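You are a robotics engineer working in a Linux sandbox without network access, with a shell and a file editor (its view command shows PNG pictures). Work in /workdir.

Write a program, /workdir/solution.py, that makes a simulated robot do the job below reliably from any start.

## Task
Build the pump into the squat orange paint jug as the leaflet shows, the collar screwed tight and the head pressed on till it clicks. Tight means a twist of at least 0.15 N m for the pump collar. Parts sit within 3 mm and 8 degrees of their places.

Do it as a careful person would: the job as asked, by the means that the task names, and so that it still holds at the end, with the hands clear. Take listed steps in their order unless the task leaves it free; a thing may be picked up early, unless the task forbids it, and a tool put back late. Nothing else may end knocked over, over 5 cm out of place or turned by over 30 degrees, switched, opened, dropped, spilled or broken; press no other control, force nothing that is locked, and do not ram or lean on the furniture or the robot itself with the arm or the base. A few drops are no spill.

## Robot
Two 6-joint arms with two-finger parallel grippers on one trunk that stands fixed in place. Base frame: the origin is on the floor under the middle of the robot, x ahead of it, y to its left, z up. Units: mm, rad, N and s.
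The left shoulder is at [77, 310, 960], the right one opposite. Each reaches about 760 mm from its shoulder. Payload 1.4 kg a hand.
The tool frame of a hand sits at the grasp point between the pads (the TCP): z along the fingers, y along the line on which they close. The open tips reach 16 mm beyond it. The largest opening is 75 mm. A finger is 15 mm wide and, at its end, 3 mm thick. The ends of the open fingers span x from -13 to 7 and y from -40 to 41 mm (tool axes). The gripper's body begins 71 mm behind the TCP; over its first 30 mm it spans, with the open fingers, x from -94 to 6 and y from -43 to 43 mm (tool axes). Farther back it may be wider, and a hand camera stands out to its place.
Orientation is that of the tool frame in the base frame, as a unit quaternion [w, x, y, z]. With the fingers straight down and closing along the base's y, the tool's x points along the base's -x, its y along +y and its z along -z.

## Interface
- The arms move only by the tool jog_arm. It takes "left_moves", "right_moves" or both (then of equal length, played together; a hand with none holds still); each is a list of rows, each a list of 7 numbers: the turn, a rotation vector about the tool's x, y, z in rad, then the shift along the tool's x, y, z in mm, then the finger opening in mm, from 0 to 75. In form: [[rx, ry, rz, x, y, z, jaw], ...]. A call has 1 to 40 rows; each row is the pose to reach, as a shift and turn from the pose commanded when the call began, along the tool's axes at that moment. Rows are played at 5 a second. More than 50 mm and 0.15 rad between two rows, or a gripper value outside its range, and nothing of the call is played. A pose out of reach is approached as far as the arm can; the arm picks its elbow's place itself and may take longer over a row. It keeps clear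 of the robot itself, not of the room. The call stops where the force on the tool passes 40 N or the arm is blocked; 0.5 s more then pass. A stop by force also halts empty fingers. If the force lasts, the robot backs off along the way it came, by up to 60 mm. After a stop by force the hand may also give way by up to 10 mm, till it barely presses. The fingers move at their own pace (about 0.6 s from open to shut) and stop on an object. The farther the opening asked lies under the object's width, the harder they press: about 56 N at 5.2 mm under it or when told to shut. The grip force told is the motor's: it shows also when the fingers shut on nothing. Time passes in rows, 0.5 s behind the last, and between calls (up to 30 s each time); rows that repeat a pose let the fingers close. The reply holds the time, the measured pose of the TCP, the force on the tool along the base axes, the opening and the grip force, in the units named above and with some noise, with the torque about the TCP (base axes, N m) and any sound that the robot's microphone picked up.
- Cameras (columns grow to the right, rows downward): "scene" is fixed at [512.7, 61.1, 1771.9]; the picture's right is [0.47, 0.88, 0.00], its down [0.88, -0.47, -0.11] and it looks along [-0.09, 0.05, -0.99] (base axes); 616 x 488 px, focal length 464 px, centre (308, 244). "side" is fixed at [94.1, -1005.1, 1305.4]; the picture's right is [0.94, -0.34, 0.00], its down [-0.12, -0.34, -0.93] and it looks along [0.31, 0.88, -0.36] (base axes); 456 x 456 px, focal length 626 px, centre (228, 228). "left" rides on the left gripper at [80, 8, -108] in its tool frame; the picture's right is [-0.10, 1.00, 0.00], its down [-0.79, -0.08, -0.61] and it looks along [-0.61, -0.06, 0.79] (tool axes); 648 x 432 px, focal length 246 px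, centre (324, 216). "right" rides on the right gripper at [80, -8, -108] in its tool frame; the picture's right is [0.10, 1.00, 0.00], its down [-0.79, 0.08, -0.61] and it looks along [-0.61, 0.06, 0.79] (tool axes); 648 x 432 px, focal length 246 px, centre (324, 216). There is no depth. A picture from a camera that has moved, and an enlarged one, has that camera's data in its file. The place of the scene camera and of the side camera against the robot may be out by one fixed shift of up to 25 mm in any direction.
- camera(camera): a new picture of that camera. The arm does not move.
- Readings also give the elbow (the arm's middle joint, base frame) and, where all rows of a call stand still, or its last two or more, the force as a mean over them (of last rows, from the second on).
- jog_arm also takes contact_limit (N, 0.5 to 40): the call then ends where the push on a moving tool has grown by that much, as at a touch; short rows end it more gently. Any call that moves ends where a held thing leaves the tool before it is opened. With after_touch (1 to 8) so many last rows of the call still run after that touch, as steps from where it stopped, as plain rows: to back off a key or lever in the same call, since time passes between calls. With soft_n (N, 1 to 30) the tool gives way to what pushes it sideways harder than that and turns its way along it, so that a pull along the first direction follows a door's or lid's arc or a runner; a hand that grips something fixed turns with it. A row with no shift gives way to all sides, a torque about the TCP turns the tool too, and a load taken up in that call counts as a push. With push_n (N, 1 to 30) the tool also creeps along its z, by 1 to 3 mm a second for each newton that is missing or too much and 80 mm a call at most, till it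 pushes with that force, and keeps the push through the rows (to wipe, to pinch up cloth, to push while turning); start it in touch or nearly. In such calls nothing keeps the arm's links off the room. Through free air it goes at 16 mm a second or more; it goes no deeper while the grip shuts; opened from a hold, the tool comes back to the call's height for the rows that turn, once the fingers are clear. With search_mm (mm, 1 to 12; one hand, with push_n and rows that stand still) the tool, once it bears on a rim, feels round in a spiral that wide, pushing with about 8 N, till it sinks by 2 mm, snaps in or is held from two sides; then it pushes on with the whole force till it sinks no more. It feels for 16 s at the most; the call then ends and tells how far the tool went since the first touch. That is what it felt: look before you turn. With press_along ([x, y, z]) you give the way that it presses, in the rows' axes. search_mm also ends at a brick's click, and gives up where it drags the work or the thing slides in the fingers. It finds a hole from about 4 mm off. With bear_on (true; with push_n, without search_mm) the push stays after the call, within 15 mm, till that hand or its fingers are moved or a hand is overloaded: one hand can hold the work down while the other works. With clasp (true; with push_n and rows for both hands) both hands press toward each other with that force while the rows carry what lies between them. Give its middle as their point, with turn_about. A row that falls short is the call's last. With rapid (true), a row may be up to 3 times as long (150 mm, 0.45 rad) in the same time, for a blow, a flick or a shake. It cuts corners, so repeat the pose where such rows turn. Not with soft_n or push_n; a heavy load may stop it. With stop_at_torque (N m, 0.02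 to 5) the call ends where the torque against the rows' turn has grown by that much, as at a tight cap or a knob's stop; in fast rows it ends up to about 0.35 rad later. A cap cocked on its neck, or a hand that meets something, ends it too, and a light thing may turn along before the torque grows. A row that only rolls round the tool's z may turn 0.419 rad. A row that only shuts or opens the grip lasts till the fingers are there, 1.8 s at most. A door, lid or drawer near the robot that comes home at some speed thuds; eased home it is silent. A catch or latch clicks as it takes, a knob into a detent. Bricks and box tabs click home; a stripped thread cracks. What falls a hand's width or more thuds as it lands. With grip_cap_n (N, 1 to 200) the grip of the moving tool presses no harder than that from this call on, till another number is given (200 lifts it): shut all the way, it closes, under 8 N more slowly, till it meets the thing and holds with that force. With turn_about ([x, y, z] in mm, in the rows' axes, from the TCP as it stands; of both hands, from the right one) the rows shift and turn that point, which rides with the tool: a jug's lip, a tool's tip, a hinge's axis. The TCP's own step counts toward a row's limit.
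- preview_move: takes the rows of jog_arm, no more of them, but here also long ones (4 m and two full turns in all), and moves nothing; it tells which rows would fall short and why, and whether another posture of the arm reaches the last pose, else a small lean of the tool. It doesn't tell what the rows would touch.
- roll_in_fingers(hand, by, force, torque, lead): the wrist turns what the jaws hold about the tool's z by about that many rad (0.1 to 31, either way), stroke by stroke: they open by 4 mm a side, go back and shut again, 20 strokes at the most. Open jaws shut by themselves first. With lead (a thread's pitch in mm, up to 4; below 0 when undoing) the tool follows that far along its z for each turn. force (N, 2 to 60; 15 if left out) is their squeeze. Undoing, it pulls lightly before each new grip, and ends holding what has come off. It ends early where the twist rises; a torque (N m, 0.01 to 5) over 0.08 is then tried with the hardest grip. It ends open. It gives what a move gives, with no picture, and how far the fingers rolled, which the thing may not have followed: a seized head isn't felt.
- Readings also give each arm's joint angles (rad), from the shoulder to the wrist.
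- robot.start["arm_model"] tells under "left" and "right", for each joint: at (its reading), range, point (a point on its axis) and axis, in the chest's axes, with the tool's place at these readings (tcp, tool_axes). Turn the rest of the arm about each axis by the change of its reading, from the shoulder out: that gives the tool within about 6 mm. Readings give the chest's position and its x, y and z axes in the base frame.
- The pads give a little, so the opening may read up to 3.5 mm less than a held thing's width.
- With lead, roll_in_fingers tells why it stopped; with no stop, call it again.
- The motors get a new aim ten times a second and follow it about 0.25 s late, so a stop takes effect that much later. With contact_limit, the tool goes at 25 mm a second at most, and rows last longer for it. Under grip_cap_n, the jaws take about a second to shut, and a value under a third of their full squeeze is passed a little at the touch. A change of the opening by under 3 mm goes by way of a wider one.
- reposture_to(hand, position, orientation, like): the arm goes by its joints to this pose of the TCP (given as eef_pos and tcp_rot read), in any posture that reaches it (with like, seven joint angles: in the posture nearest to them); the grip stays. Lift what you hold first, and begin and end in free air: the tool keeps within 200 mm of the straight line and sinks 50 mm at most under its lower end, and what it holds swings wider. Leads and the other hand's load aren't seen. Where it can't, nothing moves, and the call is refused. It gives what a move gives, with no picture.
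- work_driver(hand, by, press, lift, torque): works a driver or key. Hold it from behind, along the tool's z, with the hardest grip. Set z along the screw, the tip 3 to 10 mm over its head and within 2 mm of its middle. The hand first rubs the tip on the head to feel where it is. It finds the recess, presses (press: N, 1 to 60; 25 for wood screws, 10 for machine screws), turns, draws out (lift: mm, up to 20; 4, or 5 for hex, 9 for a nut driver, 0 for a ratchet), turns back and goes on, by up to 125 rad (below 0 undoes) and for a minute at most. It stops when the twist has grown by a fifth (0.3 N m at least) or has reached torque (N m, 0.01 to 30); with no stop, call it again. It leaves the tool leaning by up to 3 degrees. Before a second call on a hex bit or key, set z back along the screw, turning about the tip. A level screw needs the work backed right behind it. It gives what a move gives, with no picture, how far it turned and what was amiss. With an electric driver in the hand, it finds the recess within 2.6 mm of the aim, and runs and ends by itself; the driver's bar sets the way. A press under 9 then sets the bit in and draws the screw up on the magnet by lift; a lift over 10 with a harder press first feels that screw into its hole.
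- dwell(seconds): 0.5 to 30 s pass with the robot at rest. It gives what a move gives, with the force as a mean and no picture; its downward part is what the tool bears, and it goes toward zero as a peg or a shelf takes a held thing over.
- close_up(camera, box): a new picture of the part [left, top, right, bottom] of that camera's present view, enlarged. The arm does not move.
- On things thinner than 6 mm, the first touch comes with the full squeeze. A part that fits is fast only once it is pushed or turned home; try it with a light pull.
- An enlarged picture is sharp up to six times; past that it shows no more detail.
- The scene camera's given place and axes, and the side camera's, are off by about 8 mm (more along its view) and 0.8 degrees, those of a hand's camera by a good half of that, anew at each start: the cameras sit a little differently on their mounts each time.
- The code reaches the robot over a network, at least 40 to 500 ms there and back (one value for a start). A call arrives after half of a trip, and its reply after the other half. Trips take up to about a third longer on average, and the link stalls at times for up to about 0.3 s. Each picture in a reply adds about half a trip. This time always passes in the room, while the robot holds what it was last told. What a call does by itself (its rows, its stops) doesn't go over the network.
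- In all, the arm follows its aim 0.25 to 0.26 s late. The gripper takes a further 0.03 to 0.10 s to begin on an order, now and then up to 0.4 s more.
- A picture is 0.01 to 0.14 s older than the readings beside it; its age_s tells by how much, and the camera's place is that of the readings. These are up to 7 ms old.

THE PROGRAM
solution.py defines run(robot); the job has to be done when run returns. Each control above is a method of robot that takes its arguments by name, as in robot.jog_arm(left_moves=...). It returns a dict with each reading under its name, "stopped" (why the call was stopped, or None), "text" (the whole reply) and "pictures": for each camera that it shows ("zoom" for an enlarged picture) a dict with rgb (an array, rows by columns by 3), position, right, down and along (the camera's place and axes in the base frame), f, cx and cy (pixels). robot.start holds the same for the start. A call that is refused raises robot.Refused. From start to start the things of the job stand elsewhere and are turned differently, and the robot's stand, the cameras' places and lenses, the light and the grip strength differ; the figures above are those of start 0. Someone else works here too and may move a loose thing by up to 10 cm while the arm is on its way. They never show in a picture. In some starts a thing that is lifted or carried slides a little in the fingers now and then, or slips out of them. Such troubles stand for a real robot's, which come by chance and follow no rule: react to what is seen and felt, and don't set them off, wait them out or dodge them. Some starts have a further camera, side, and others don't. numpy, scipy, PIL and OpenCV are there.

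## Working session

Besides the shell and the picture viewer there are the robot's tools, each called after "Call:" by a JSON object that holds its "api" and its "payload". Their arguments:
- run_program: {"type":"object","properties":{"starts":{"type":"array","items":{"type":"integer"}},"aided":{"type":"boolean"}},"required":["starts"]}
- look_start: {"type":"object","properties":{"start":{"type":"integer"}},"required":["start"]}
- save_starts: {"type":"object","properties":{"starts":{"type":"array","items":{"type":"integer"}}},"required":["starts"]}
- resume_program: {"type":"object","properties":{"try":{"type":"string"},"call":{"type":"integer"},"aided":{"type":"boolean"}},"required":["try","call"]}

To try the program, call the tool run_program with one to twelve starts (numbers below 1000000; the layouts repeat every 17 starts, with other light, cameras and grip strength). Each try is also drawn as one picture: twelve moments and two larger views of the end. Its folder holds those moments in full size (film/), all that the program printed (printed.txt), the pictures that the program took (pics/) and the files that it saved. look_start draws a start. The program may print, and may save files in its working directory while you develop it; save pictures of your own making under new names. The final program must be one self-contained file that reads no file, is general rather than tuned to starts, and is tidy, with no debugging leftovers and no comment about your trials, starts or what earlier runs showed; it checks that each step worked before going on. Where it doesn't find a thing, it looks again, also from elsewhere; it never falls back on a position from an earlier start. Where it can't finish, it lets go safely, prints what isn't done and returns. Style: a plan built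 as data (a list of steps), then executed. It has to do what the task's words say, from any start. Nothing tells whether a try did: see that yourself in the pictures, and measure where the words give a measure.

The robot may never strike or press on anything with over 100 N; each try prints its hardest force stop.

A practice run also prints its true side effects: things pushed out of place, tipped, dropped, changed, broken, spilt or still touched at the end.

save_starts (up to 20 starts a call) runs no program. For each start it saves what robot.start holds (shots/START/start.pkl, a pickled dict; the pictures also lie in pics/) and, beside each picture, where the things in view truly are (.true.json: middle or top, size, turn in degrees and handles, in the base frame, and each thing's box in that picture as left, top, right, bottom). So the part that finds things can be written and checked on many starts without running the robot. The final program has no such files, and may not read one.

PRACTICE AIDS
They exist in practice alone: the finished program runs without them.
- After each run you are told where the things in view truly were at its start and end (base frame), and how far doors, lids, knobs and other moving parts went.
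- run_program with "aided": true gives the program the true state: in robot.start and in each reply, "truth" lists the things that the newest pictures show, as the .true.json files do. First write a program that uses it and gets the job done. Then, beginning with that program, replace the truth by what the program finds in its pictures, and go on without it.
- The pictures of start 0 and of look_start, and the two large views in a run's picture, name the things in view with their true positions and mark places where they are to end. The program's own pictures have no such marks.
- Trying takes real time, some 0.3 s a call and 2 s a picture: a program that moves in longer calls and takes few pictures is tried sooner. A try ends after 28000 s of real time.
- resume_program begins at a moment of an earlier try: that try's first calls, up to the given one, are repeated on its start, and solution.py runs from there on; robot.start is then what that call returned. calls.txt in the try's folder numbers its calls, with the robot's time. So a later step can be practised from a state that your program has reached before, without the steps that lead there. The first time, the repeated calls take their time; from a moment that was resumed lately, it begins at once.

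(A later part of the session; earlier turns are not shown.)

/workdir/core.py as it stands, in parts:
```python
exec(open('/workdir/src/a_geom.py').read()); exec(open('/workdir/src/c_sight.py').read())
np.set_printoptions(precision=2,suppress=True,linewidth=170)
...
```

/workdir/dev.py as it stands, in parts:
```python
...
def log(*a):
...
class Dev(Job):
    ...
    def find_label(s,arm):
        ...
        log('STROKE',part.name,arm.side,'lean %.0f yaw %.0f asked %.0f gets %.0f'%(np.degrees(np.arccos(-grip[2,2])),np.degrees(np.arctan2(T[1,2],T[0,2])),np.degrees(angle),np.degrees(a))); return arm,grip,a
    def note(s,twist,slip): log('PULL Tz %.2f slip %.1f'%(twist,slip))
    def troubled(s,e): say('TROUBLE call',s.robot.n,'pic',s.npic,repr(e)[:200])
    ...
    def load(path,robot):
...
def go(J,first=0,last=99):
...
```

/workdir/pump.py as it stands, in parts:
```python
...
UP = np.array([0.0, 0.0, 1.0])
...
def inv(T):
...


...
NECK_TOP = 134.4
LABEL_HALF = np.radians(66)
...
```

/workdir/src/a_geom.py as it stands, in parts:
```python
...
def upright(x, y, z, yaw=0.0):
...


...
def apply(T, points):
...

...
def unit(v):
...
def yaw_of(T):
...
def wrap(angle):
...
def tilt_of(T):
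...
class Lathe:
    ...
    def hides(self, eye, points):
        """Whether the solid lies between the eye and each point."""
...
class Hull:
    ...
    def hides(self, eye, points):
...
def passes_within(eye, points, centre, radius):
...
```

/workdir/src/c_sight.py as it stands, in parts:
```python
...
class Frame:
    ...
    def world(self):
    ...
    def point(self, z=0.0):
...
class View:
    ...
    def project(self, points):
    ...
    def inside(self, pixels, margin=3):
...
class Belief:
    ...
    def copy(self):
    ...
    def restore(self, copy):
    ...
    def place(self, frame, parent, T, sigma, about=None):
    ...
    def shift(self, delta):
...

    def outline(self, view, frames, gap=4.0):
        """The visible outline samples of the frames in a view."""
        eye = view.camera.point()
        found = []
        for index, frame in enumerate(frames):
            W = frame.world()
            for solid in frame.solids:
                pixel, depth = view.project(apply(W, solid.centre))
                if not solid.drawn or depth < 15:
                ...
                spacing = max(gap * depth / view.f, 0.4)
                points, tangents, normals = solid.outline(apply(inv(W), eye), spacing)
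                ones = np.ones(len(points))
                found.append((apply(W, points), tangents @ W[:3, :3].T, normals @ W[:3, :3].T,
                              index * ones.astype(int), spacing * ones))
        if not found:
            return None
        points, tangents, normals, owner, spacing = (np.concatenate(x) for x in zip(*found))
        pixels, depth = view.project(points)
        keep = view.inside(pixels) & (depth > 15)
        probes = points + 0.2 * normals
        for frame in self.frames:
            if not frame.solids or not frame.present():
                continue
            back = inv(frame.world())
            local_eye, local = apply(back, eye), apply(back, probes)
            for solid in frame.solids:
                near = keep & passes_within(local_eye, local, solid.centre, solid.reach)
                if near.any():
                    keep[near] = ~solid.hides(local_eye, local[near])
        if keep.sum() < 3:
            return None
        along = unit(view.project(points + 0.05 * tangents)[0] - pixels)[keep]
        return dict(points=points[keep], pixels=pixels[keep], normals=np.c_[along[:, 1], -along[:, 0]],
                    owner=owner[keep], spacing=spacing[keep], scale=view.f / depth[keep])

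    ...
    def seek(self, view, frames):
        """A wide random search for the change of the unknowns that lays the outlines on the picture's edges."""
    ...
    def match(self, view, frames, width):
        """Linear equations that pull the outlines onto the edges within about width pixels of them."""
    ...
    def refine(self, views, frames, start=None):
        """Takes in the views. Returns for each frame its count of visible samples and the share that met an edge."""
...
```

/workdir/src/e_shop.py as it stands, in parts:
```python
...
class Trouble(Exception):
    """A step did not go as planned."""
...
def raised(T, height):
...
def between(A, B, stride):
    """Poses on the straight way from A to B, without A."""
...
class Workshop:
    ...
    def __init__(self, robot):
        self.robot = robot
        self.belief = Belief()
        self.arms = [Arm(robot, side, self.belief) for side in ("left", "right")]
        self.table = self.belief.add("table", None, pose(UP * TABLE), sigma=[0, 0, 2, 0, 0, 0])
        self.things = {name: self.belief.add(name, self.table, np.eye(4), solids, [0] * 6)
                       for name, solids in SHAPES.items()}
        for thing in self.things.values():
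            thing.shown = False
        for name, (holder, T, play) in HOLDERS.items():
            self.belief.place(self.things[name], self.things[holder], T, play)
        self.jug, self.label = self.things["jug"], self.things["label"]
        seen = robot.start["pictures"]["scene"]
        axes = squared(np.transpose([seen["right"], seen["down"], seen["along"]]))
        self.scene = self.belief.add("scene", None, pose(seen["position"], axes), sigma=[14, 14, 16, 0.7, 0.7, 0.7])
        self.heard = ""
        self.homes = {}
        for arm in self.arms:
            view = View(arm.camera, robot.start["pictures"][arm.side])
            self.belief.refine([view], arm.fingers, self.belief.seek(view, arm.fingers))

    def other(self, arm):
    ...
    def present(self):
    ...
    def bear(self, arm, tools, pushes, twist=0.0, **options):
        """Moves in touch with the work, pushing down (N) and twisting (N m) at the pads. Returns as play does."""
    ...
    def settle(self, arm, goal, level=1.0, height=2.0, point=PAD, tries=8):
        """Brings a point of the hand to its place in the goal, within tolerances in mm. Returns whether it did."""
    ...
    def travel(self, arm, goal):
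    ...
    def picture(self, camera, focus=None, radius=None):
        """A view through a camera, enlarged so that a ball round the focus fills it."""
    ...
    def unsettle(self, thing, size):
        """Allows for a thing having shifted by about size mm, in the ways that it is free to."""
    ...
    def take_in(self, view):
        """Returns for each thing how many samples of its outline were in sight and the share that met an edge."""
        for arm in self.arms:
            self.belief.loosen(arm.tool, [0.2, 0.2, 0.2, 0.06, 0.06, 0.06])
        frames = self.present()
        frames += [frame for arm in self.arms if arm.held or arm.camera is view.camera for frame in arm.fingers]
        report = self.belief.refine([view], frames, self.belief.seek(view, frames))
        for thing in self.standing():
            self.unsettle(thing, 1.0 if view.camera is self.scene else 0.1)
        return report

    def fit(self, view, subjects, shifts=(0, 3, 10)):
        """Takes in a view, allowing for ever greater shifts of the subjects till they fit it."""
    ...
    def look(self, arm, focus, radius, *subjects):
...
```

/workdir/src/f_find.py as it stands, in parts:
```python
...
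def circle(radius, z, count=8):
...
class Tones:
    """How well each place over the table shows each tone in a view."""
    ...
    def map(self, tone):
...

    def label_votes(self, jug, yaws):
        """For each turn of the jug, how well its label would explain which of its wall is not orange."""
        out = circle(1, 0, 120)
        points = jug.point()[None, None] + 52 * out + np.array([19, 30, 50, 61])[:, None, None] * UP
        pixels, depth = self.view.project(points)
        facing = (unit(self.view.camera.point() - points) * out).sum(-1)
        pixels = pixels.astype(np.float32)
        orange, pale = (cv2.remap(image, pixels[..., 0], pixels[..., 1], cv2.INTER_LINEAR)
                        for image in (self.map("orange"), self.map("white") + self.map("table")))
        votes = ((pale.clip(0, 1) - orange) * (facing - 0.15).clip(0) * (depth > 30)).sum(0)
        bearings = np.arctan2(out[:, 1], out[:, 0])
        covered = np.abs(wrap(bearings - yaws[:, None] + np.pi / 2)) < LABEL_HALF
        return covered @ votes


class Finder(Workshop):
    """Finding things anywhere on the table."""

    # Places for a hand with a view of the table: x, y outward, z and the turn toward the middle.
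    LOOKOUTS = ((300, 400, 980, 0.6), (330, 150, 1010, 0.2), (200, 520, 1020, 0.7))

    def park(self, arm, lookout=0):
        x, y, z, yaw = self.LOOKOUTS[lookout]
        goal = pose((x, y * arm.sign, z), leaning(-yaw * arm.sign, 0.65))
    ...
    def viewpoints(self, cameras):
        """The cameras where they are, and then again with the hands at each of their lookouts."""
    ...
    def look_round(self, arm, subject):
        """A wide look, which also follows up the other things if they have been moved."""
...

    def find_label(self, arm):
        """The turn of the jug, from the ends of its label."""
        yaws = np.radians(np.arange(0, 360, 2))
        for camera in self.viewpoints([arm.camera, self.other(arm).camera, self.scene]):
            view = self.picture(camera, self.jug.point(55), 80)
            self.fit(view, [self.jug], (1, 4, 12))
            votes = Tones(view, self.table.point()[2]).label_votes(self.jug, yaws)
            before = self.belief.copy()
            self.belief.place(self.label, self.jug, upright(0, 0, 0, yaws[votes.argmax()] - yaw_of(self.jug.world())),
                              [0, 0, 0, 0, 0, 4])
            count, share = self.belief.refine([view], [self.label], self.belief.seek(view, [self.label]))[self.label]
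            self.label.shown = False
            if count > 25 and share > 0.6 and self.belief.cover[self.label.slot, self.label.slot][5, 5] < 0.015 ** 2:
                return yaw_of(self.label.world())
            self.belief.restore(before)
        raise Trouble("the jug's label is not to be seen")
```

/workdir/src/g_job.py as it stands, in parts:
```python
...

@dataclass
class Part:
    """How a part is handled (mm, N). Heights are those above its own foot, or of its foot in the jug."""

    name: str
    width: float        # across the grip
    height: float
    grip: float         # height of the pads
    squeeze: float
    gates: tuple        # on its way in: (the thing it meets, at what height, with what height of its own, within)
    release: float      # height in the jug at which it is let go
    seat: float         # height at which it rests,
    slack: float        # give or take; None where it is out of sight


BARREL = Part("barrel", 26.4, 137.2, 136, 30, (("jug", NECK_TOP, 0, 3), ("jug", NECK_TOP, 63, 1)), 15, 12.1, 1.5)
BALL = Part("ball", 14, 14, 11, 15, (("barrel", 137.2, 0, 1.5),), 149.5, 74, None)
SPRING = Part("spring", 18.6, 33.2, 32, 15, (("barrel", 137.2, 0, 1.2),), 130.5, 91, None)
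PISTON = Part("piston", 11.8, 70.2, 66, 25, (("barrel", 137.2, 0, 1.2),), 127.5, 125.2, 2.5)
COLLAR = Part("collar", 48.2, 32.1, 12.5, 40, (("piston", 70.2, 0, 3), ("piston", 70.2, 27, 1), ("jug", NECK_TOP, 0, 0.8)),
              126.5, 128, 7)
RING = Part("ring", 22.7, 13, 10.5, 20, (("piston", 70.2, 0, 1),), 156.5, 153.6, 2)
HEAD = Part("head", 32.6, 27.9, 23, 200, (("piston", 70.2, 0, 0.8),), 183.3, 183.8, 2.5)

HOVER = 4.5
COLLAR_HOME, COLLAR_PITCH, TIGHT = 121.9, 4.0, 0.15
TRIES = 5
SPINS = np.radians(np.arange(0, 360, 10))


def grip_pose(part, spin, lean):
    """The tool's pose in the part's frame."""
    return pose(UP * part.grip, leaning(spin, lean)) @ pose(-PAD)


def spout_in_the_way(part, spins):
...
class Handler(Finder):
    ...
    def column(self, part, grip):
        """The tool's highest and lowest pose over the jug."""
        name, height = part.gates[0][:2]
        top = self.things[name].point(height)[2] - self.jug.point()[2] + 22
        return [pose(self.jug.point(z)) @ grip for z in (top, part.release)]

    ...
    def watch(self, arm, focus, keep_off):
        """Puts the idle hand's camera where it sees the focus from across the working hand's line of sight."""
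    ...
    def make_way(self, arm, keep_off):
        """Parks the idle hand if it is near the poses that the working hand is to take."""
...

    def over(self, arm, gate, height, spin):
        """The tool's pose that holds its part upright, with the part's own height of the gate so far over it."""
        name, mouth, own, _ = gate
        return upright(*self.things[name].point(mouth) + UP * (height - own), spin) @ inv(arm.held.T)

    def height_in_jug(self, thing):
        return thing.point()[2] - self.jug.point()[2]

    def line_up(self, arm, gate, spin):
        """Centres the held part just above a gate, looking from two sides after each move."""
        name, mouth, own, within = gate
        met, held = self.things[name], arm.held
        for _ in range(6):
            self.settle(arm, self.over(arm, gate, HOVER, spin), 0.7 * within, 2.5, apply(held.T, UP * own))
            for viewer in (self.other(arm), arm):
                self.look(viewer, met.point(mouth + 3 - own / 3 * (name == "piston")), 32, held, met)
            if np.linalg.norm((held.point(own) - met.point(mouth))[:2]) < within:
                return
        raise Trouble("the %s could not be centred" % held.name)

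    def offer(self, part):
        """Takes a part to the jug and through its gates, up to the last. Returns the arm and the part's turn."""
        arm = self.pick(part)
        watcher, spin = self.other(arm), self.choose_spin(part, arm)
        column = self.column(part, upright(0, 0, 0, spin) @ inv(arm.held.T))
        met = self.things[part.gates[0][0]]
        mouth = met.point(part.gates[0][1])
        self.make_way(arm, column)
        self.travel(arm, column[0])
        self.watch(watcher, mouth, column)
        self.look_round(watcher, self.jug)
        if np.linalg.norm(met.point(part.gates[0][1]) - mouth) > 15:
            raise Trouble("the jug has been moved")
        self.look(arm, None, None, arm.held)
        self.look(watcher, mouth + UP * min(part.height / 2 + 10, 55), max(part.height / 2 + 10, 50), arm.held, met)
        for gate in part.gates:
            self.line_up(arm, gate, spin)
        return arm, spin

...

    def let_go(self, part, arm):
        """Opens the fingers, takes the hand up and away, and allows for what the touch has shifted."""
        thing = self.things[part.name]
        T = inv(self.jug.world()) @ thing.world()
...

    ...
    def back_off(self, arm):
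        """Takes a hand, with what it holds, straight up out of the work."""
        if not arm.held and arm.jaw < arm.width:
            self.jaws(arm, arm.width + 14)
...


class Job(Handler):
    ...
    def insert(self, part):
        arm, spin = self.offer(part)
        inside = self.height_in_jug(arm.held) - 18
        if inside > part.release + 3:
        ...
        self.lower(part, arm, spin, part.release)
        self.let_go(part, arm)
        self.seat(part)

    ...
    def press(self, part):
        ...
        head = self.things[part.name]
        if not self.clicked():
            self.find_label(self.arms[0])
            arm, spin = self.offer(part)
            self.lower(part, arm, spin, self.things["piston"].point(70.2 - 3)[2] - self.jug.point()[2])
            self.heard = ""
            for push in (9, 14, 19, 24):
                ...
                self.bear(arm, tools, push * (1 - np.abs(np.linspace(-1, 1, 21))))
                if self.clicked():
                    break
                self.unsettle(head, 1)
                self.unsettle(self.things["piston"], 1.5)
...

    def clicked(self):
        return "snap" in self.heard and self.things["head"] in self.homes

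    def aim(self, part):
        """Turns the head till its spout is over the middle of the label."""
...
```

```bash
cd /workdir
python3 - <<'E'
p='src/c_sight.py'; s=open(p).read()
a=s.index('        keep = view.inside(pixels) & (depth > 15)'); b=s.index('        if keep.sum() < 3:')
s=s[:a]+'''        keep = self.in_sight(view, points + 0.2 * normals)
'''+s[b:]
s=s.replace("        pixels, depth = view.project(points)\n        keep = self.in_sight","        pixels, depth = view.project(points)\n        keep = self.in_sight")
s=s.replace('''    def outline(self, view, frames, gap=4.0):''','''    def in_sight(self, view, points):
        """Which of the points lie in the picture with nothing known in front of them."""
        pixels, depth = view.project(points)
        keep = view.inside(pixels) & (depth > 15)
        for frame in self.frames:
            if not frame.solids or not frame.present():
                continue
            back = inv(frame.world())
            eye, local = apply(back, view.camera.point()), apply(back, points)
            for solid in frame.solids:
                near = keep & passes_within(eye, local, solid.centre, solid.reach)
                if near.any():
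                    keep[near] = ~solid.hides(eye, local[near])
        return keep

    def outline(self, view, frames, gap=4.0):''')
open(p,'w').write(s)

p='src/e_shop.py'; s=open(p).read()
s=s.replace('''        report = self.belief.refine([view], frames, self.belief.seek(view, frames))
''','''        guess = self.belief.seek(view, frames)
        if np.abs(guess.reshape(-1, 6)[:, 3:]).max() > 0.12:
            self.belief.shift(guess)
            guess = self.belief.seek(view, frames)
        report = self.belief.refine([view], frames, guess)
''')
s=s.replace('''        self.homes = {}
''','''        self.homes = {}
        self.clicked = False
''')
open(p,'w').write(s)

p='src/f_find.py'; s=open(p).read()
a=s.index('    def label_votes'); b=s.index('class Finder')
s=s[:a]+'''    def label_votes(self, belief, jug, yaws):
        """For each turn of the jug, how well its label would explain which of its wall is not orange."""
        out = circle(1, 0, 180)
        points = (jug.point() + 52.8 * out + np.array([17, 24, 32, 48, 56, 63])[:, None, None] * UP).reshape(-1, 3)
        weights = (unit(self.view.camera.point() - points) * np.tile(out, (6, 1))).sum(1) - 0.15
        weights = (weights.clip(0) * belief.in_sight(self.view, points)).reshape(6, -1)
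        weights = np.minimum(weights, np.minimum(np.roll(weights, 1, 1), np.roll(weights, -1, 1)))
        pixels = self.view.project(points)[0].astype(np.float32).reshape(6, -1, 2)
        orange, pale = (cv2.remap(image, pixels[..., 0], pixels[..., 1], cv2.INTER_LINEAR)
                        for image in (self.map("orange"), self.map("white") + self.map("table")))
        bearings = np.arctan2(out[:, 1], out[:, 0])
        covered = np.abs(wrap(bearings - yaws[:, None] + np.pi / 2)) < LABEL_HALF
        return covered @ ((pale.clip(0, 1) - orange) * weights).sum(0)


'''+s[b:]
s=s.replace('''            for arm in self.arms:
                self.park(arm, lookout)
            yield''','''            for arm in self.arms:
                if arm.held or arm.jaw > 0:
                    self.park(arm, lookout)
            yield''')
a=s.index('    def find_label(self, arm):')
s=s[:a]+'''    def find_label(self, arm):
        """The turn of the jug, from an end of its label on which the colours and the edges agree."""
        yaws = np.radians(np.arange(0.5, 360))
        for camera in self.viewpoints([arm.camera, self.other(arm).camera, self.scene]):
            view = self.picture(camera, self.jug.point(55), 80)
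            self.fit(view, [self.jug], (1, 4, 12))
            votes = Tones(view, self.table.point()[2]).label_votes(self.belief, self.jug, yaws)
            yaw = yaws[votes.argmax()]
            if votes[np.abs(wrap(yaws - yaw)) > np.radians(8)].max() > votes.max() - 1.5:
                continue
            before = self.belief.copy()
            self.belief.place(self.label, self.jug, upright(0, 0, 0, yaw - yaw_of(self.jug.world())), [0, 0, 0, 0, 0, 2])
            count, share = self.belief.refine([view], [self.label], self.belief.seek(view, [self.label]))[self.label]
            self.label.shown = False
            found, doubt = yaw_of(self.label.world()), np.sqrt(self.belief.cover[self.label.slot, self.label.slot][5, 5])
            if count > 25 and share > 0.6 and doubt < 0.015 and abs(wrap(found - yaw)) < np.radians(4):
                return found
            self.belief.restore(before)
        raise Trouble("the jug's label is not to be seen")
'''
open(p,'w').write(s)

p='src/g_job.py'; s=open(p).read()
a=s.index('    def over(self, arm, gate'); b=s.index('    def offer(self, part):')
s=s[:a]+'''    def height_in_jug(self, thing):
        return thing.point()[2] - self.jug.point()[2]

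    def mouth(self, gate):
        return self.things[gate.name].point(gate.mouth)

    def hover(self, gate):
        """The height in the jug at which a part is centred for a gate."""
        return (self.mouth(gate) - self.jug.point())[2] - gate.own + HOVER

    def over(self, arm, gate, height, spin):
        """The tool's pose that holds its part upright over a gate, with its foot at a height in the jug."""
        return upright(*self.mouth(gate)[:2], self.jug.point(height)[2], spin) @ inv(arm.held.T)

    def off_centre(self, part, gate):
        """How far a part's axis lies from that of the gate, where the two meet."""
        thing = self.things[part.name]
        own = np.clip((self.mouth(gate) - thing.point())[2], 0, part.height)
        return np.linalg.norm(apply(inv(self.things[gate.name].world()), thing.point(own))[:2])

    def line_up(self, part, arm, gate, spin):
        """Centres the held part just above a gate, looking from two sides after each move."""
        met, held = self.things[gate.name], arm.held
        for _ in range(7):
            goal = self.over(arm, gate, self.hover(gate), spin)
            self.settle(arm, goal, 0.7 * gate.within, 2.0, apply(held.T, UP * gate.own))
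            for viewer in (self.other(arm), arm):
                self.look(viewer, self.mouth(gate) + UP * (3 - gate.own / 3 * (part is COLLAR)), 32, held, met)
            if self.off_centre(part, gate) < gate.within:
                return
        raise Trouble("the %s could not be centred" % part.name)

'''+s[b:]
a=s.index('        met = self.things[part.gates[0][0]]'); b=s.index('    def let_go(self')
s=s[:a]+'''        met, mouth = self.things[part.gates[0].name], self.mouth(part.gates[0])
        self.make_way(arm, column)
        self.travel(arm, column[0])
        self.watch(watcher, mouth, column)
        self.look_round(watcher, self.jug)
        if np.linalg.norm(self.mouth(part.gates[0]) - mouth) > 15:
            raise Trouble("the jug has been moved")
        self.look(arm, None, None, arm.held)
        self.look(watcher, mouth + UP * min(part.height / 2 + 10, 55), max(part.height / 2 + 10, 50), arm.held, met)
        for gate in part.gates:
            self.line_up(part, arm, gate, spin)
        return arm, spin

    def sink(self, part, arm, spin, depth):
        """Takes the held part a short step down through its last gate, with no push. Returns whether it went in."""
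        held, gate = arm.held, part.gates[-1]
        before = self.height_in_jug(held)
        stop = self.bear(arm, between(arm.tool.world(), self.over(arm, gate, before - depth, spin), 5), 0)
        self.unsettle(held, 1.2)
        self.unsettle(self.things[gate.name], 0.5)
        top, mouth = held.point(part.height), self.mouth(gate)
        self.look(self.other(arm), (top + mouth) / 2, max(abs(top[2] - mouth[2]) / 2 + 12, 36), held, self.things[gate.name])
        return not stop and self.height_in_jug(held) < before - 0.45 * depth and self.off_centre(part, gate) < 4

    def lower(self, part, arm, spin):
        """Lowers the held part to where it is let go. Where it catches, it is lifted out and centred anew."""
        gate, catches = part.gates[-1], 0
        while (above := self.height_in_jug(arm.held) - part.release) > 3.5:
            if not self.sink(part, arm, spin, min(above, 14)):
                catches += 1
                if catches > 4:
                    raise Trouble("the %s keeps catching on the %s" % (part.name, gate.name))
                now = arm.tool.world()
                self.bear(arm, between(now, raised(now, self.hover(gate) + 2 - self.height_in_jug(arm.held)), 5), 0)
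                self.look(self.other(arm), self.mouth(gate) + 5 * UP, 36, arm.held, self.things[gate.name])
                self.line_up(part, arm, gate, spin)

'''+s[b:]
a=s.index('        inside = self.height_in_jug(arm.held) - 18'); b=s.index('        self.let_go(part, arm)',a)
s=s[:a]+'''        self.lower(part, arm, spin)
'''+s[b:]
s=s.replace('''            self.lower(part, arm, spin, self.things["piston"].point(70.2 - 3)[2] - self.jug.point()[2])
''','''            self.sink(part, arm, spin, self.height_in_jug(head) - self.hover(part.gates[0]) + HOVER + 3)
''')
s=s.replace('''        if not self.clicked():
''','''        if not self.clicked:
''')
s=s.replace('''                if self.clicked():
                    break
''','''                self.clicked = "snap" in self.heard or "click" in self.heard
                if self.clicked:
                    break
''')
s=s.replace('''    def clicked(self):
        return "snap" in self.heard and self.things["head"] in self.homes

''','')
s=s.replace('''        name, height = part.gates[0][:2]
        top = self.things[name].point(height)[2] - self.jug.point()[2] + 22
''','''        top = self.hover(part.gates[0]) + 18
''')
a=s.index('@dataclass\nclass Part:'); b=s.index('HOVER = 4.5')
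s=s[:a]+'''@dataclass
class Gate:
    """A narrow place on a part's way in (mm)."""

    name: str           # the thing that the part meets,
    mouth: float        # at this height of that thing
    own: float          # and this height of its own
    within: float       # how well it has to be centred


@dataclass
class Part:
    """How a part is handled (mm, N). Heights are those above its own foot, or of its foot in the jug."""

    name: str
    width: float        # across the grip
    height: float
    grip: float         # height of the pads
    squeeze: float
    gates: tuple
    release: float      # height in the jug at which it is let go
    seat: float         # height at which it rests,
    slack: float        # give or take; None where it is out of sight


BARREL = Part("barrel", 26.4, 137.2, 136, 30, (Gate("jug", NECK_TOP, 0, 3), Gate("jug", NECK_TOP, 63, 1)), 14, 12.1, 1.5)
BALL = Part("ball", 14, 14, 11, 15, (Gate("barrel", 137.2, 0, 1.5),), 149, 74, None)
SPRING = Part("spring", 18.6, 33.2, 32, 15, (Gate("barrel", 137.2, 0, 1),), 130.5, 91, None)
PISTON = Part("piston", 11.8, 70.2, 62, 25, (Gate("barrel", 137.2, 0, 0.9),), 126.5, 125.2, 2.5)
COLLAR = Part("collar", 48.2, 32.1, 12.5, 40,
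              (Gate("piston", 70.2, 0, 3), Gate("piston", 70.2, 27, 1), Gate("jug", NECK_TOP, 0, 0.8)), 126.5, 128, 7)
RING = Part("ring", 22.7, 13, 10.5, 20, (Gate("piston", 70.2, 0, 0.9),), 156, 153.6, 2)
HEAD = Part("head", 32.6, 27.9, 23, 200, (Gate("piston", 70.2, 0, 0.8),), 183.3, 183.8, 2.5)

'''+s[b:]
s=s.replace("HOVER = 4.5","HOVER = 4.0")
s=s.replace("if not arm.held and arm.jaw < arm.width:","if not arm.held and arm.jaw == 0:")
open(p,'w').write(s)
p='dev.py'; s=open(p).read()
s=s.replace('''    def note(s,twist''','''    def sink(s,part,arm,spin,depth):
        z=s.height_in_jug(arm.held); r=super().sink(part,arm,spin,depth); log('SINK' if r else 'CATCH',part.name,'%.1f -%.1f -> %.1f off %.1f tilt %.1f'%(z,depth,s.height_in_jug(arm.held),s.off_centre(part,part.gates[-1]),np.degrees(tilt_of(arm.held.world())))); return r
    def note(s,twist''')
open(p,'w').write(s)
E
python3 build.py; cat > t15.py <<'E'
from replay import *
import re
for r in sorted(glob.glob('runs/030*')+glob.glob('runs/028*')):
  L=open(r+'/dev.log').read().split('\n'); out=[]
  for i,l in enumerate(L):
    if l.startswith('LABEL'):
        j=i-1
        while j>0 and re.match(r'p\d+ ',L[j]) and j>i-3 and 'f245' not in L[j]:
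            J,v,d=load(r+'/'+L[j][:4]+'.pkl',True); yaws=np.radians(np.arange(.5,360)); t=Tones(v,J.table.point()[2])
            votes=t.label_votes(J.belief,J.jug,yaws); y=yaws[votes.argmax()]
            out.append('%s%s %.0f/%.1f'%(L[j][1:4],v.camera.name[0],np.degrees(wrap(y-np.radians(float(l.split()[-1])))),votes.max()-votes[np.abs(wrap(yaws-y))>np.radians(8)].max())); break
  print(r,' | '.join(out))
E
python3 t15.py
```

```text
runs/028_start16 087l -3/13.7 | 092l -2/13.7 | 095l -2/12.2 | 098l -2/10.6 | 100l -2/10.5 | 105l -2/10.4 | 107l -2/10.4 | 109l -2/10.5 | 111l -2/10.5 | 113l -2/10.5 | 116l -2/10.2 | 118l -2/6.2 | 137l -3/3.7 | 154l -3/3.2 | 160l -3/3.3
runs/030_start1 109l -0/5.1 | 113l -0/5.3 | 114l -0/5.4 | 115l 1/5.1 | 116l -0/4.0 | 131l -0/3.7 | 147l -0/2.0 | 153l -0/4.0 | 160r -0/4.8 | 167r -0/5.2
runs/030_start10 101r 0/7.0 | 105r 0/6.9 | 106r 0/7.1 | 107r -0/8.3 | 124l -0/8.2 | 140l -0/4.8 | 146l -0/5.0
runs/030_start12 109l -2/12.2 | 113l -2/11.8 | 114l -2/11.8 | 115l -2/11.9 | 132l -3/9.9 | 148l -3/7.3
runs/030_start4 097l -0/3.3 | 101l -0/3.2 | 102l -0/3.0 | 103l -0/3.6 | 104l -2/4.4 | 137l -2/2.4 | 153l -2/0.5 | 159l -2/5.2 | 166r -2/3.2
runs/030_start6 100l -2/13.3 | 104l -2/13.5 | 105l -2/13.2 | 106l 1/12.8 | 107l -0/12.1 | 122l -0/5.7 | 138l -0/3.0 | 144l -0/12.0
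runs/030_start8 103l -1/17.7 | 107l -1/17.7 | 108l -1/17.7 | 109l -2/16.4 | 110l -2/14.1 | 127l -2/8.4 | 145l -2/4.1 | 151l -2/4.1
```

Call:
{"api": "run_program", "payload": {"starts": [13,14,15,17,19,20,22,24,26,28,101,203], "aided": true}}

```text
start 13: the program ran to its end; ended at 960 s after 388 calls; force stops 0; side effects: none; picture: runs/031_start13/film.png
truly, at the start (base frame, mm): squat paint jug middle [575.0, -28.0, 807.0], turned -98.0 degrees; pump barrel middle [498.0, 205.0, 820.0], turned -68.0 degrees; valve ball middle [474.0, 115.0, 761.0], turned -158.0 degrees; pump spring middle [525.0, 135.0, 769.0], turned -158.0 degrees; pump piston middle [447.0, 184.0, 787.0], turned -158.0 degrees; dose ring middle [381.0, -277.0, 746.0], turned 177.0 degrees; pump collar middle [452.0, -71.0, 756.0], turned -125.0 degrees; pump head middle [526.0, -218.0, 776.0], turned -34.0 degrees; drying board middle [487.0, 163.0, 787.0], turned -68.0 degrees; peg block middle [530.0, -212.0, 758.0], turned -124.0 degrees
truly, at the end (base frame, mm): squat paint jug middle [574.0, -25.0, 807.0], turned -111.0 degrees; pump barrel middle [573.0, -26.0, 820.0], turned -105.0 degrees; valve ball middle [573.0, -26.0, 821.0], turned 166.0 degrees; pump spring middle [574.0, -26.0, 848.0], turned 134.0 degrees; pump piston middle [574.0, -25.0, 900.0], turned 98.0 degrees; dose ring middle [573.0, -25.0, 900.0], turned -115.0 degrees; pump collar middle [574.0, -25.0, 877.0], turned 32.0 degrees; pump head middle [548.0, -17.0, 936.0], turned -109.0 degrees; drying board middle [487.0, 163.0, 787.0], turned -68.0 degrees; peg block middle [528.0, -213.0, 758.0], turned -123.0 degrees
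finished: calls 388 t 960.0 real 1878

start 14: the program ran to its end; ended at 648 s after 331 calls; force stops 0; side effects: pump spring is still touched; picture: runs/031_start14/film.png
truly, at the start (base frame, mm): squat paint jug middle [542.0, -64.0, 807.0], turned -104.0 degrees; pump barrel middle [516.0, 200.0, 820.0], turned -91.0 degrees; valve ball middle [460.0, 125.0, 761.0], turned 179.0 degrees; pump spring middle [515.0, 125.0, 769.0], turned 179.0 degrees; pump piston middle [461.0, 200.0, 787.0], turned 179.0 degrees; dose ring middle [505.0, -167.0, 746.0], turned 159.0 degrees; pump collar middle [410.0, -207.0, 756.0], turned -62.0 degrees; pump head middle [524.0, -274.0, 776.0], turned -38.0 degrees; drying board middle [491.0, 165.0, 787.0], turned -91.0 degrees; peg block middle [528.0, -269.0, 758.0], turned -128.0 degrees
truly, at the end (base frame, mm): squat paint jug middle [542.0, -64.0, 807.0], turned -104.0 degrees; pump barrel middle [543.0, -65.0, 820.0], turned -123.0 degrees; valve ball middle [543.0, -65.0, 821.0], turned 166.0 degrees; pump spring middle [539.0, -61.0, 955.0], turned 141.0 degrees; pump piston middle [453.0, 203.0, 787.0], turned -177.0 degrees; dose ring middle [505.0, -167.0, 746.0], turned 159.0 degrees; pump collar middle [410.0, -207.0, 756.0], turned -62.0 degrees; pump head middle [524.0, -274.0, 776.0], turned -38.0 degrees; peg block middle [528.0, -269.0, 758.0], turned -128.0 degrees; pump leaflet middle [745.0, -72.0, 873.0], turned -92.0 degrees; drying board middle [480.0, 167.0, 787.0], turned -94.0 degrees
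TROUBLE call 231 pic 108 Trouble('the spring keeps catching on the barrel')
TROUBLE call 254 pic 121 Lost('lost sight of the spring')
TROUBLE call 313 pic 158 Lost('lost sight of the spring')
TROUBLE call 325 pic 167 Lost('lost sight of the spring')
TROUBLE call 331 pic 172 Lost('lost sight of the spring')
GAVE UP at put the spring on the ball

start 15: the program ran to its end; ended at 878 s after 376 calls; force stops 0; side effects: none; picture: runs/031_start15/film.png
truly, at the start (base frame, mm): squat paint jug middle [549.0, -79.0, 807.0], turned -124.0 degrees; pump barrel middle [576.0, 180.0, 820.0], turned -84.0 degrees; valve ball middle [529.0, 99.0, 761.0], turned -174.0 degrees; pump spring middle [584.0, 105.0, 769.0], turned -174.0 degrees; pump piston middle [522.0, 174.0, 787.0], turned -174.0 degrees; dose ring middle [434.0, -278.0, 746.0], turned 178.0 degrees; pump collar middle [429.0, -157.0, 756.0], turned -100.0 degrees; pump head middle [512.0, -261.0, 776.0], turned 15.0 degrees; peg block middle [510.0, -254.0, 758.0], turned -75.0 degrees; drying board middle [555.0, 142.0, 787.0], turned -84.0 degrees
truly, at the end (base frame, mm): squat paint jug middle [547.0, -78.0, 807.0], turned -135.0 degrees; pump barrel middle [547.0, -78.0, 820.0], turned -126.0 degrees; valve ball middle [547.0, -78.0, 821.0], turned 161.0 degrees; pump spring middle [548.0, -78.0, 848.0], turned 131.0 degrees; pump piston middle [547.0, -78.0, 900.0], turned 64.0 degrees; dose ring middle [547.0, -78.0, 900.0], turned -160.0 degrees; pump collar middle [547.0, -78.0, 877.0], turned 68.0 degrees; pump head middle [528.0, -59.0, 936.0], turned -134.0 degrees; peg block middle [510.0, -254.0, 758.0], turned -75.0 degrees; drying board middle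 [549.0, 144.0, 787.0], turned -86.0 degrees
finished: calls 376 t 875.9 real 1733

start 17: the program ran to its end; ended at 420 s after 207 calls; force stops 0; side effects: pump spring is still touched; picture: runs/031_start17/film.png
truly, at the start (base frame, mm): squat paint jug middle [612.0, -81.0, 807.0], turned -88.0 degrees; pump barrel middle [500.0, 181.0, 820.0], turned -96.0 degrees; valve ball middle [437.0, 112.0, 761.0], turned 174.0 degrees; pump spring middle [492.0, 106.0, 769.0], turned 174.0 degrees; pump piston middle [445.0, 187.0, 787.0], turned 174.0 degrees; dose ring middle [508.0, -175.0, 746.0], turned -169.0 degrees; pump collar middle [442.0, -209.0, 756.0], turned -73.0 degrees; pump head middle [530.0, -267.0, 776.0], turned -4.0 degrees; drying board middle [471.0, 149.0, 787.0], turned -96.0 degrees; peg block middle [531.0, -261.0, 758.0], turned -94.0 degrees
truly, at the end (base frame, mm): squat paint jug middle [613.0, -81.0, 807.0], turned -88.0 degrees; pump barrel middle [613.0, -80.0, 820.0], turned -110.0 degrees; valve ball middle [613.0, -80.0, 821.0], turned -176.0 degrees; pump spring middle [608.0, -81.0, 901.0], turned 156.0 degrees; pump piston middle [439.0, 172.0, 787.0], turned -177.0 degrees; dose ring middle [508.0, -175.0, 746.0], turned -169.0 degrees; pump collar middle [442.0, -209.0, 756.0], turned -73.0 degrees; pump head middle [530.0, -267.0, 776.0], turned -4.0 degrees; pump leaflet middle [782.0, -20.0, 873.0], turned -90.0 degrees; drying board middle [467.0, 136.0, 787.0], turned -93.0 degrees; peg block middle [531.0, -261.0, 758.0], turned -94.0 degrees
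TROUBLE call 115 pic 56 Lost('lost sight of the spring')
TROUBLE call 129 pic 66 Lost('lost sight of the spring')
TROUBLE call 161 pic 82 Lost('lost sight of the spring')
TROUBLE call 195 pic 96 Lost('lost sight of the spring')
TROUBLE call 207 pic 103 Lost('lost sight of the spring')
GAVE UP at put the spring on the ball

start 19: the program ran to its end; ended at 829 s after 412 calls; force stops 0; side effects: none; picture: runs/031_start19/film.png
truly, at the start (base frame, mm): squat paint jug middle [601.0, -59.0, 807.0], turned -59.0 degrees; pump barrel middle [483.0, 197.0, 820.0], turned -71.0 degrees; valve ball middle [456.0, 108.0, 761.0], turned -161.0 degrees; pump spring middle [508.0, 126.0, 769.0], turned -161.0 degrees; pump piston middle [431.0, 179.0, 787.0], turned -161.0 degrees; dose ring middle [445.0, -314.0, 746.0], turned 158.0 degrees; pump collar middle [460.0, -72.0, 756.0], turned -90.0 degrees; pump head middle [505.0, -240.0, 776.0], turned -6.0 degrees; drying board middle [471.0, 156.0, 787.0], turned -71.0 degrees; peg block middle [506.0, -234.0, 758.0], turned -96.0 degrees
truly, at the end (base frame, mm): squat paint jug middle [600.0, -56.0, 807.0], turned -74.0 degrees; pump barrel middle [600.0, -57.0, 820.0], turned -105.0 degrees; valve ball middle [600.0, -57.0, 821.0], turned 144.0 degrees; pump spring middle [601.0, -57.0, 848.0], turned 158.0 degrees; pump piston middle [600.0, -56.0, 900.0], turned 168.0 degrees; dose ring middle [600.0, -56.0, 900.0], turned 178.0 degrees; pump collar middle [600.0, -56.0, 877.0], turned 55.0 degrees; pump head middle [575.0, -65.0, 936.0], turned -72.0 degrees; peg block middle [505.0, -234.0, 758.0], turned -95.0 degrees; drying board middle [470.0, 156.0, 787.0], turned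 -70.0 degrees
finished: calls 412 t 829.2 real 1747

start 20: the program ran to its end; ended at 387 s after 196 calls; force stops 0; side effects: pump spring is still touched; picture: runs/031_start20/film.png
truly, at the start (base frame, mm): squat paint jug middle [601.0, -25.0, 807.0], turned -86.0 degrees; pump barrel middle [474.0, 198.0, 820.0], turned -105.0 degrees; valve ball middle [401.0, 139.0, 761.0], turned 165.0 degrees; pump spring middle [455.0, 125.0, 769.0], turned 165.0 degrees; pump piston middle [421.0, 212.0, 787.0], turned 165.0 degrees; dose ring middle [479.0, -302.0, 746.0], turned -172.0 degrees; pump collar middle [488.0, -181.0, 756.0], turned -82.0 degrees; pump head middle [609.0, -184.0, 776.0], turned 18.0 degrees; peg block middle [607.0, -178.0, 758.0], turned -72.0 degrees; drying board middle [441.0, 170.0, 787.0], turned -105.0 degrees
truly, at the end (base frame, mm): squat paint jug middle [601.0, -25.0, 807.0], turned -86.0 degrees; pump barrel middle [600.0, -25.0, 820.0], turned -121.0 degrees; valve ball middle [600.0, -25.0, 821.0], turned 129.0 degrees; pump spring middle [582.0, -43.0, 924.0], turned 157.0 degrees; pump piston middle [415.0, 214.0, 787.0], turned 172.0 degrees; dose ring middle [479.0, -302.0, 746.0], turned -172.0 degrees; pump collar middle [488.0, -181.0, 756.0], turned -82.0 degrees; pump head middle [609.0, -184.0, 776.0], turned 18.0 degrees; pump leaflet middle [782.0, -9.0, 873.0], turned -92.0 degrees; peg block middle [607.0, -178.0, 758.0], turned -72.0 degrees; drying board middle [435.0, 172.0, 787.0], turned -106.0 degrees
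TROUBLE call 48 pic 28 Lost('lost sight of the jug')
TROUBLE call 155 pic 78 Lost('lost sight of the spring')
TROUBLE call 171 pic 88 Lost('lost sight of the spring')
TROUBLE call 185 pic 95 Lost('lost sight of the spring')
TROUBLE call 195 pic 104 Trouble("the way is out of the left arm's reach")
TROUBLE call 196 pic 104 Trouble("the jug is out of the left hand's reach")
GAVE UP at put the spring on the ball

start 22: the program ran to its end; ended at 128 s after 60 calls; force stops 0; side effects: pump barrel is still touched; picture: runs/031_start22/film.png
truly, at the start (base frame, mm): squat paint jug middle [555.0, -93.0, 807.0], turned -116.0 degrees; pump barrel middle [507.0, 103.0, 820.0], turned -93.0 degrees; valve ball middle [448.0, 32.0, 761.0], turned 177.0 degrees; pump spring middle [503.0, 29.0, 769.0], turned 177.0 degrees; pump piston middle [452.0, 107.0, 787.0], turned 177.0 degrees; dose ring middle [427.0, -298.0, 746.0], turned -175.0 degrees; pump collar middle [437.0, -189.0, 756.0], turned -74.0 degrees; pump head middle [570.0, -241.0, 776.0], turned -18.0 degrees; drying board middle [480.0, 70.0, 787.0], turned -93.0 degrees; peg block middle [572.0, -235.0, 758.0], turned -108.0 degrees
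truly, at the end (base frame, mm): squat paint jug middle [555.0, -93.0, 807.0], turned -116.0 degrees; pump barrel middle [556.0, -96.0, 979.0], turned -99.0 degrees; valve ball middle [448.0, 32.0, 761.0], turned 177.0 degrees; pump spring middle [503.0, 29.0, 769.0], turned 177.0 degrees; pump piston middle [452.0, 107.0, 787.0], turned 177.0 degrees; dose ring middle [427.0, -298.0, 746.0], turned -175.0 degrees; pump collar middle [437.0, -189.0, 756.0], turned -74.0 degrees; pump head middle [570.0, -241.0, 776.0], turned -18.0 degrees; peg block middle [572.0, -235.0, 758.0], turned -108.0 degrees; pump leaflet middle [757.0, -85.0, 873.0], turned -92.0 degrees; drying board middle [480.0, 70.0, 787.0], turned -93.0 degrees
TROUBLE call 37 pic 25 Lost('lost sight of the jug')
TROUBLE call 51 pic 36 Lost('lost sight of the barrel and the jug')
TROUBLE call 60 pic 45 Lost('lost sight of the barrel')
TROUBLE call 60 pic 45 Trouble("the jug is out of the left hand's reach")
TROUBLE call 60 pic 45 Trouble("the jug is out of the left hand's reach")
GAVE UP at put the barrel into the jug

start 24: the program ran to its end; ended at 860 s after 352 calls; force stops 0; side effects: none; picture: runs/031_start24/film.png
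truly, at the start (base frame, mm): squat paint jug middle [556.0, -31.0, 807.0], turned -69.0 degrees; pump barrel middle [542.0, 193.0, 820.0], turned -74.0 degrees; valve ball middle [509.0, 106.0, 761.0], turned -164.0 degrees; pump spring middle [562.0, 121.0, 769.0], turned -164.0 degrees; pump piston middle [489.0, 178.0, 787.0], turned -164.0 degrees; dose ring middle [455.0, -281.0, 746.0], turned -176.0 degrees; pump collar middle [476.0, -218.0, 756.0], turned -109.0 degrees; pump head middle [569.0, -271.0, 776.0], turned 5.0 degrees; peg block middle [569.0, -264.0, 758.0], turned -85.0 degrees
truly, at the end (base frame, mm): squat paint jug middle [556.0, -25.0, 807.0], turned -86.0 degrees; pump barrel middle [556.0, -26.0, 820.0], turned -110.0 degrees; pump spring middle [556.0, -26.0, 848.0], turned 140.0 degrees; pump piston middle [556.0, -25.0, 900.0], turned 117.0 degrees; dose ring middle [555.0, -25.0, 900.0], turned -146.0 degrees; pump collar middle [556.0, -25.0, 877.0], turned 62.0 degrees; pump head middle [529.0, -28.0, 936.0], turned -84.0 degrees; peg block middle [569.0, -264.0, 758.0], turned -86.0 degrees; drying board middle [526.0, 153.0, 787.0], turned -74.0 degrees
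finished: calls 352 t 859.8 real 1666

start 26: the program ran to its end; ended at 954 s after 437 calls; force stops 0; side effects: none; picture: runs/031_start26/film.png
truly, at the start (base frame, mm): squat paint jug middle [555.0, -52.0, 807.0], turned -105.0 degrees; pump barrel middle [532.0, 157.0, 820.0], turned -111.0 degrees; valve ball middle [454.0, 106.0, 761.0], turned 159.0 degrees; pump spring middle [506.0, 87.0, 769.0], turned 159.0 degrees; pump piston middle [481.0, 176.0, 787.0], turned 159.0 degrees; dose ring middle [440.0, -313.0, 746.0], turned 143.0 degrees; pump collar middle [432.0, -140.0, 756.0], turned -95.0 degrees; pump head middle [580.0, -219.0, 776.0], turned -15.0 degrees; drying board middle [497.0, 133.0, 787.0], turned -111.0 degrees
truly, at the end (base frame, mm): squat paint jug middle [556.0, -51.0, 807.0], turned -119.0 degrees; pump barrel middle [556.0, -51.0, 820.0], turned -148.0 degrees; valve ball middle [556.0, -51.0, 821.0], turned 141.0 degrees; pump spring middle [556.0, -51.0, 848.0], turned 137.0 degrees; pump piston middle [557.0, -51.0, 900.0], turned 56.0 degrees; dose ring middle [556.0, -51.0, 900.0], turned 173.0 degrees; pump collar middle [556.0, -51.0, 877.0], turned 70.0 degrees; pump head middle [533.0, -39.0, 936.0], turned -117.0 degrees; drying board middle [496.0, 134.0, 787.0], turned -110.0 degrees; peg block middle [581.0, -213.0, 758.0], turned -105.0 degrees
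TROUBLE call 209 pic 96 Trouble('the collar keeps catching on the jug')
TROUBLE call 422 pic 175 Lost('lost sight of the jug')
TROUBLE call 434 pic 184 Trouble("a place is out of the left arm's reach")
finished: calls 437 t 953.9 real 1935

start 28: the program ran to its end; ended at 814 s after 364 calls; force stops 0; side effects: none; picture: runs/031_start28/film.png
truly, at the start (base frame, mm): squat paint jug middle [555.0, -72.0, 807.0], turned -98.0 degrees; pump barrel middle [520.0, 140.0, 820.0], turned -73.0 degrees; valve ball middle [489.0, 53.0, 761.0], turned -163.0 degrees; pump spring middle [541.0, 68.0, 769.0], turned -163.0 degrees; pump piston middle [467.0, 124.0, 787.0], turned -163.0 degrees; dose ring middle [393.0, -197.0, 746.0], turned -145.0 degrees; pump collar middle [414.0, -104.0, 756.0], turned -53.0 degrees; pump head middle [519.0, -212.0, 776.0], turned -25.0 degrees; peg block middle [522.0, -206.0, 758.0], turned -115.0 degrees; drying board middle [506.0, 99.0, 787.0], turned -73.0 degrees
truly, at the end (base frame, mm): squat paint jug middle [554.0, -70.0, 807.0], turned -110.0 degrees; pump barrel middle [554.0, -71.0, 820.0], turned -99.0 degrees; pump spring middle [554.0, -71.0, 848.0], turned 169.0 degrees; pump piston middle [554.0, -70.0, 900.0], turned 107.0 degrees; dose ring middle [554.0, -70.0, 900.0], turned -135.0 degrees; pump collar middle [554.0, -70.0, 877.0], turned 104.0 degrees; pump head middle [529.0, -61.0, 936.0], turned -109.0 degrees; peg block middle [522.0, -206.0, 758.0], turned -115.0 degrees; drying board middle [504.0, 100.0, 787.0], turned -73.0 degrees
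finished: calls 364 t 813.9 real 1650

start 101: the program ran to its end; ended at 1156 s after 595 calls; force stops 0; side effects: none; picture: runs/031_start101/film.png
truly, at the start (base frame, mm): squat paint jug middle [560.0, -56.0, 807.0], turned -100.0 degrees; pump barrel middle [560.0, 160.0, 820.0], turned -102.0 degrees; valve ball middle [490.0, 99.0, 761.0], turned 168.0 degrees; pump spring middle [544.0, 87.0, 769.0], turned 168.0 degrees; pump piston middle [506.0, 172.0, 787.0], turned 168.0 degrees; dose ring middle [552.0, -155.0, 746.0], turned 154.0 degrees; pump collar middle [406.0, -193.0, 756.0], turned -109.0 degrees; pump head middle [571.0, -256.0, 776.0], turned -12.0 degrees; drying board middle [528.0, 131.0, 787.0], turned -102.0 degrees; peg block middle [572.0, -249.0, 758.0], turned -102.0 degrees
truly, at the end (base frame, mm): squat paint jug middle [558.0, -56.0, 807.0], turned -110.0 degrees; pump barrel middle [559.0, -56.0, 820.0], turned -141.0 degrees; valve ball middle [559.0, -56.0, 821.0], turned -164.0 degrees; pump spring middle [559.0, -56.0, 848.0], turned 130.0 degrees; pump piston middle [559.0, -56.0, 900.0], turned 87.0 degrees; dose ring middle [559.0, -56.0, 900.0], turned 171.0 degrees; pump collar middle [558.0, -56.0, 877.0], turned 30.0 degrees; pump head middle [532.0, -47.0, 936.0], turned -108.0 degrees; peg block middle [571.0, -249.0, 758.0], turned -101.0 degrees; drying board middle [528.0, 131.0, 787.0], turned -102.0 degrees
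TROUBLE call 179 pic 79 Lost('lost sight of the collar')
TROUBLE call 299 pic 128 Trouble('the collar keeps catching on the jug')
TROUBLE call 382 pic 164 Trouble('the collar keeps catching on the jug')
finished: calls 595 t 1156.2 real 2556

start 203: the program ran to its end; ended at 930 s after 413 calls; force stops 0; side effects: none; picture: runs/031_start203/film.png
truly, at the start (base frame, mm): squat paint jug middle [560.0, -56.0, 807.0], turned -100.0 degrees; pump barrel middle [560.0, 160.0, 820.0], turned -102.0 degrees; valve ball middle [490.0, 99.0, 761.0], turned 168.0 degrees; pump spring middle [544.0, 87.0, 769.0], turned 168.0 degrees; pump piston middle [506.0, 172.0, 787.0], turned 168.0 degrees; dose ring middle [552.0, -155.0, 746.0], turned 154.0 degrees; pump collar middle [406.0, -193.0, 756.0], turned -109.0 degrees; pump head middle [571.0, -256.0, 776.0], turned -12.0 degrees; peg block middle [572.0, -249.0, 758.0], turned -102.0 degrees; drying board middle [528.0, 131.0, 787.0], turned -102.0 degrees
truly, at the end (base frame, mm): squat paint jug middle [558.0, -56.0, 807.0], turned -110.0 degrees; pump barrel middle [559.0, -56.0, 820.0], turned -140.0 degrees; valve ball middle [559.0, -56.0, 821.0], turned 148.0 degrees; pump spring middle [559.0, -57.0, 848.0], turned 132.0 degrees; pump piston middle [559.0, -56.0, 900.0], turned 85.0 degrees; dose ring middle [558.0, -56.0, 900.0], turned 153.0 degrees; pump collar middle [558.0, -56.0, 877.0], turned 58.0 degrees; pump head middle [533.0, -47.0, 936.0], turned -108.0 degrees; peg block middle [571.0, -249.0, 758.0], turned -101.0 degrees; drying board middle [526.0, 132.0, 787.0], turned -102.0 degrees
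TROUBLE call 217 pic 108 Trouble('the collar keeps catching on the jug')
finished: calls 413 t 929.5 real 1997
```

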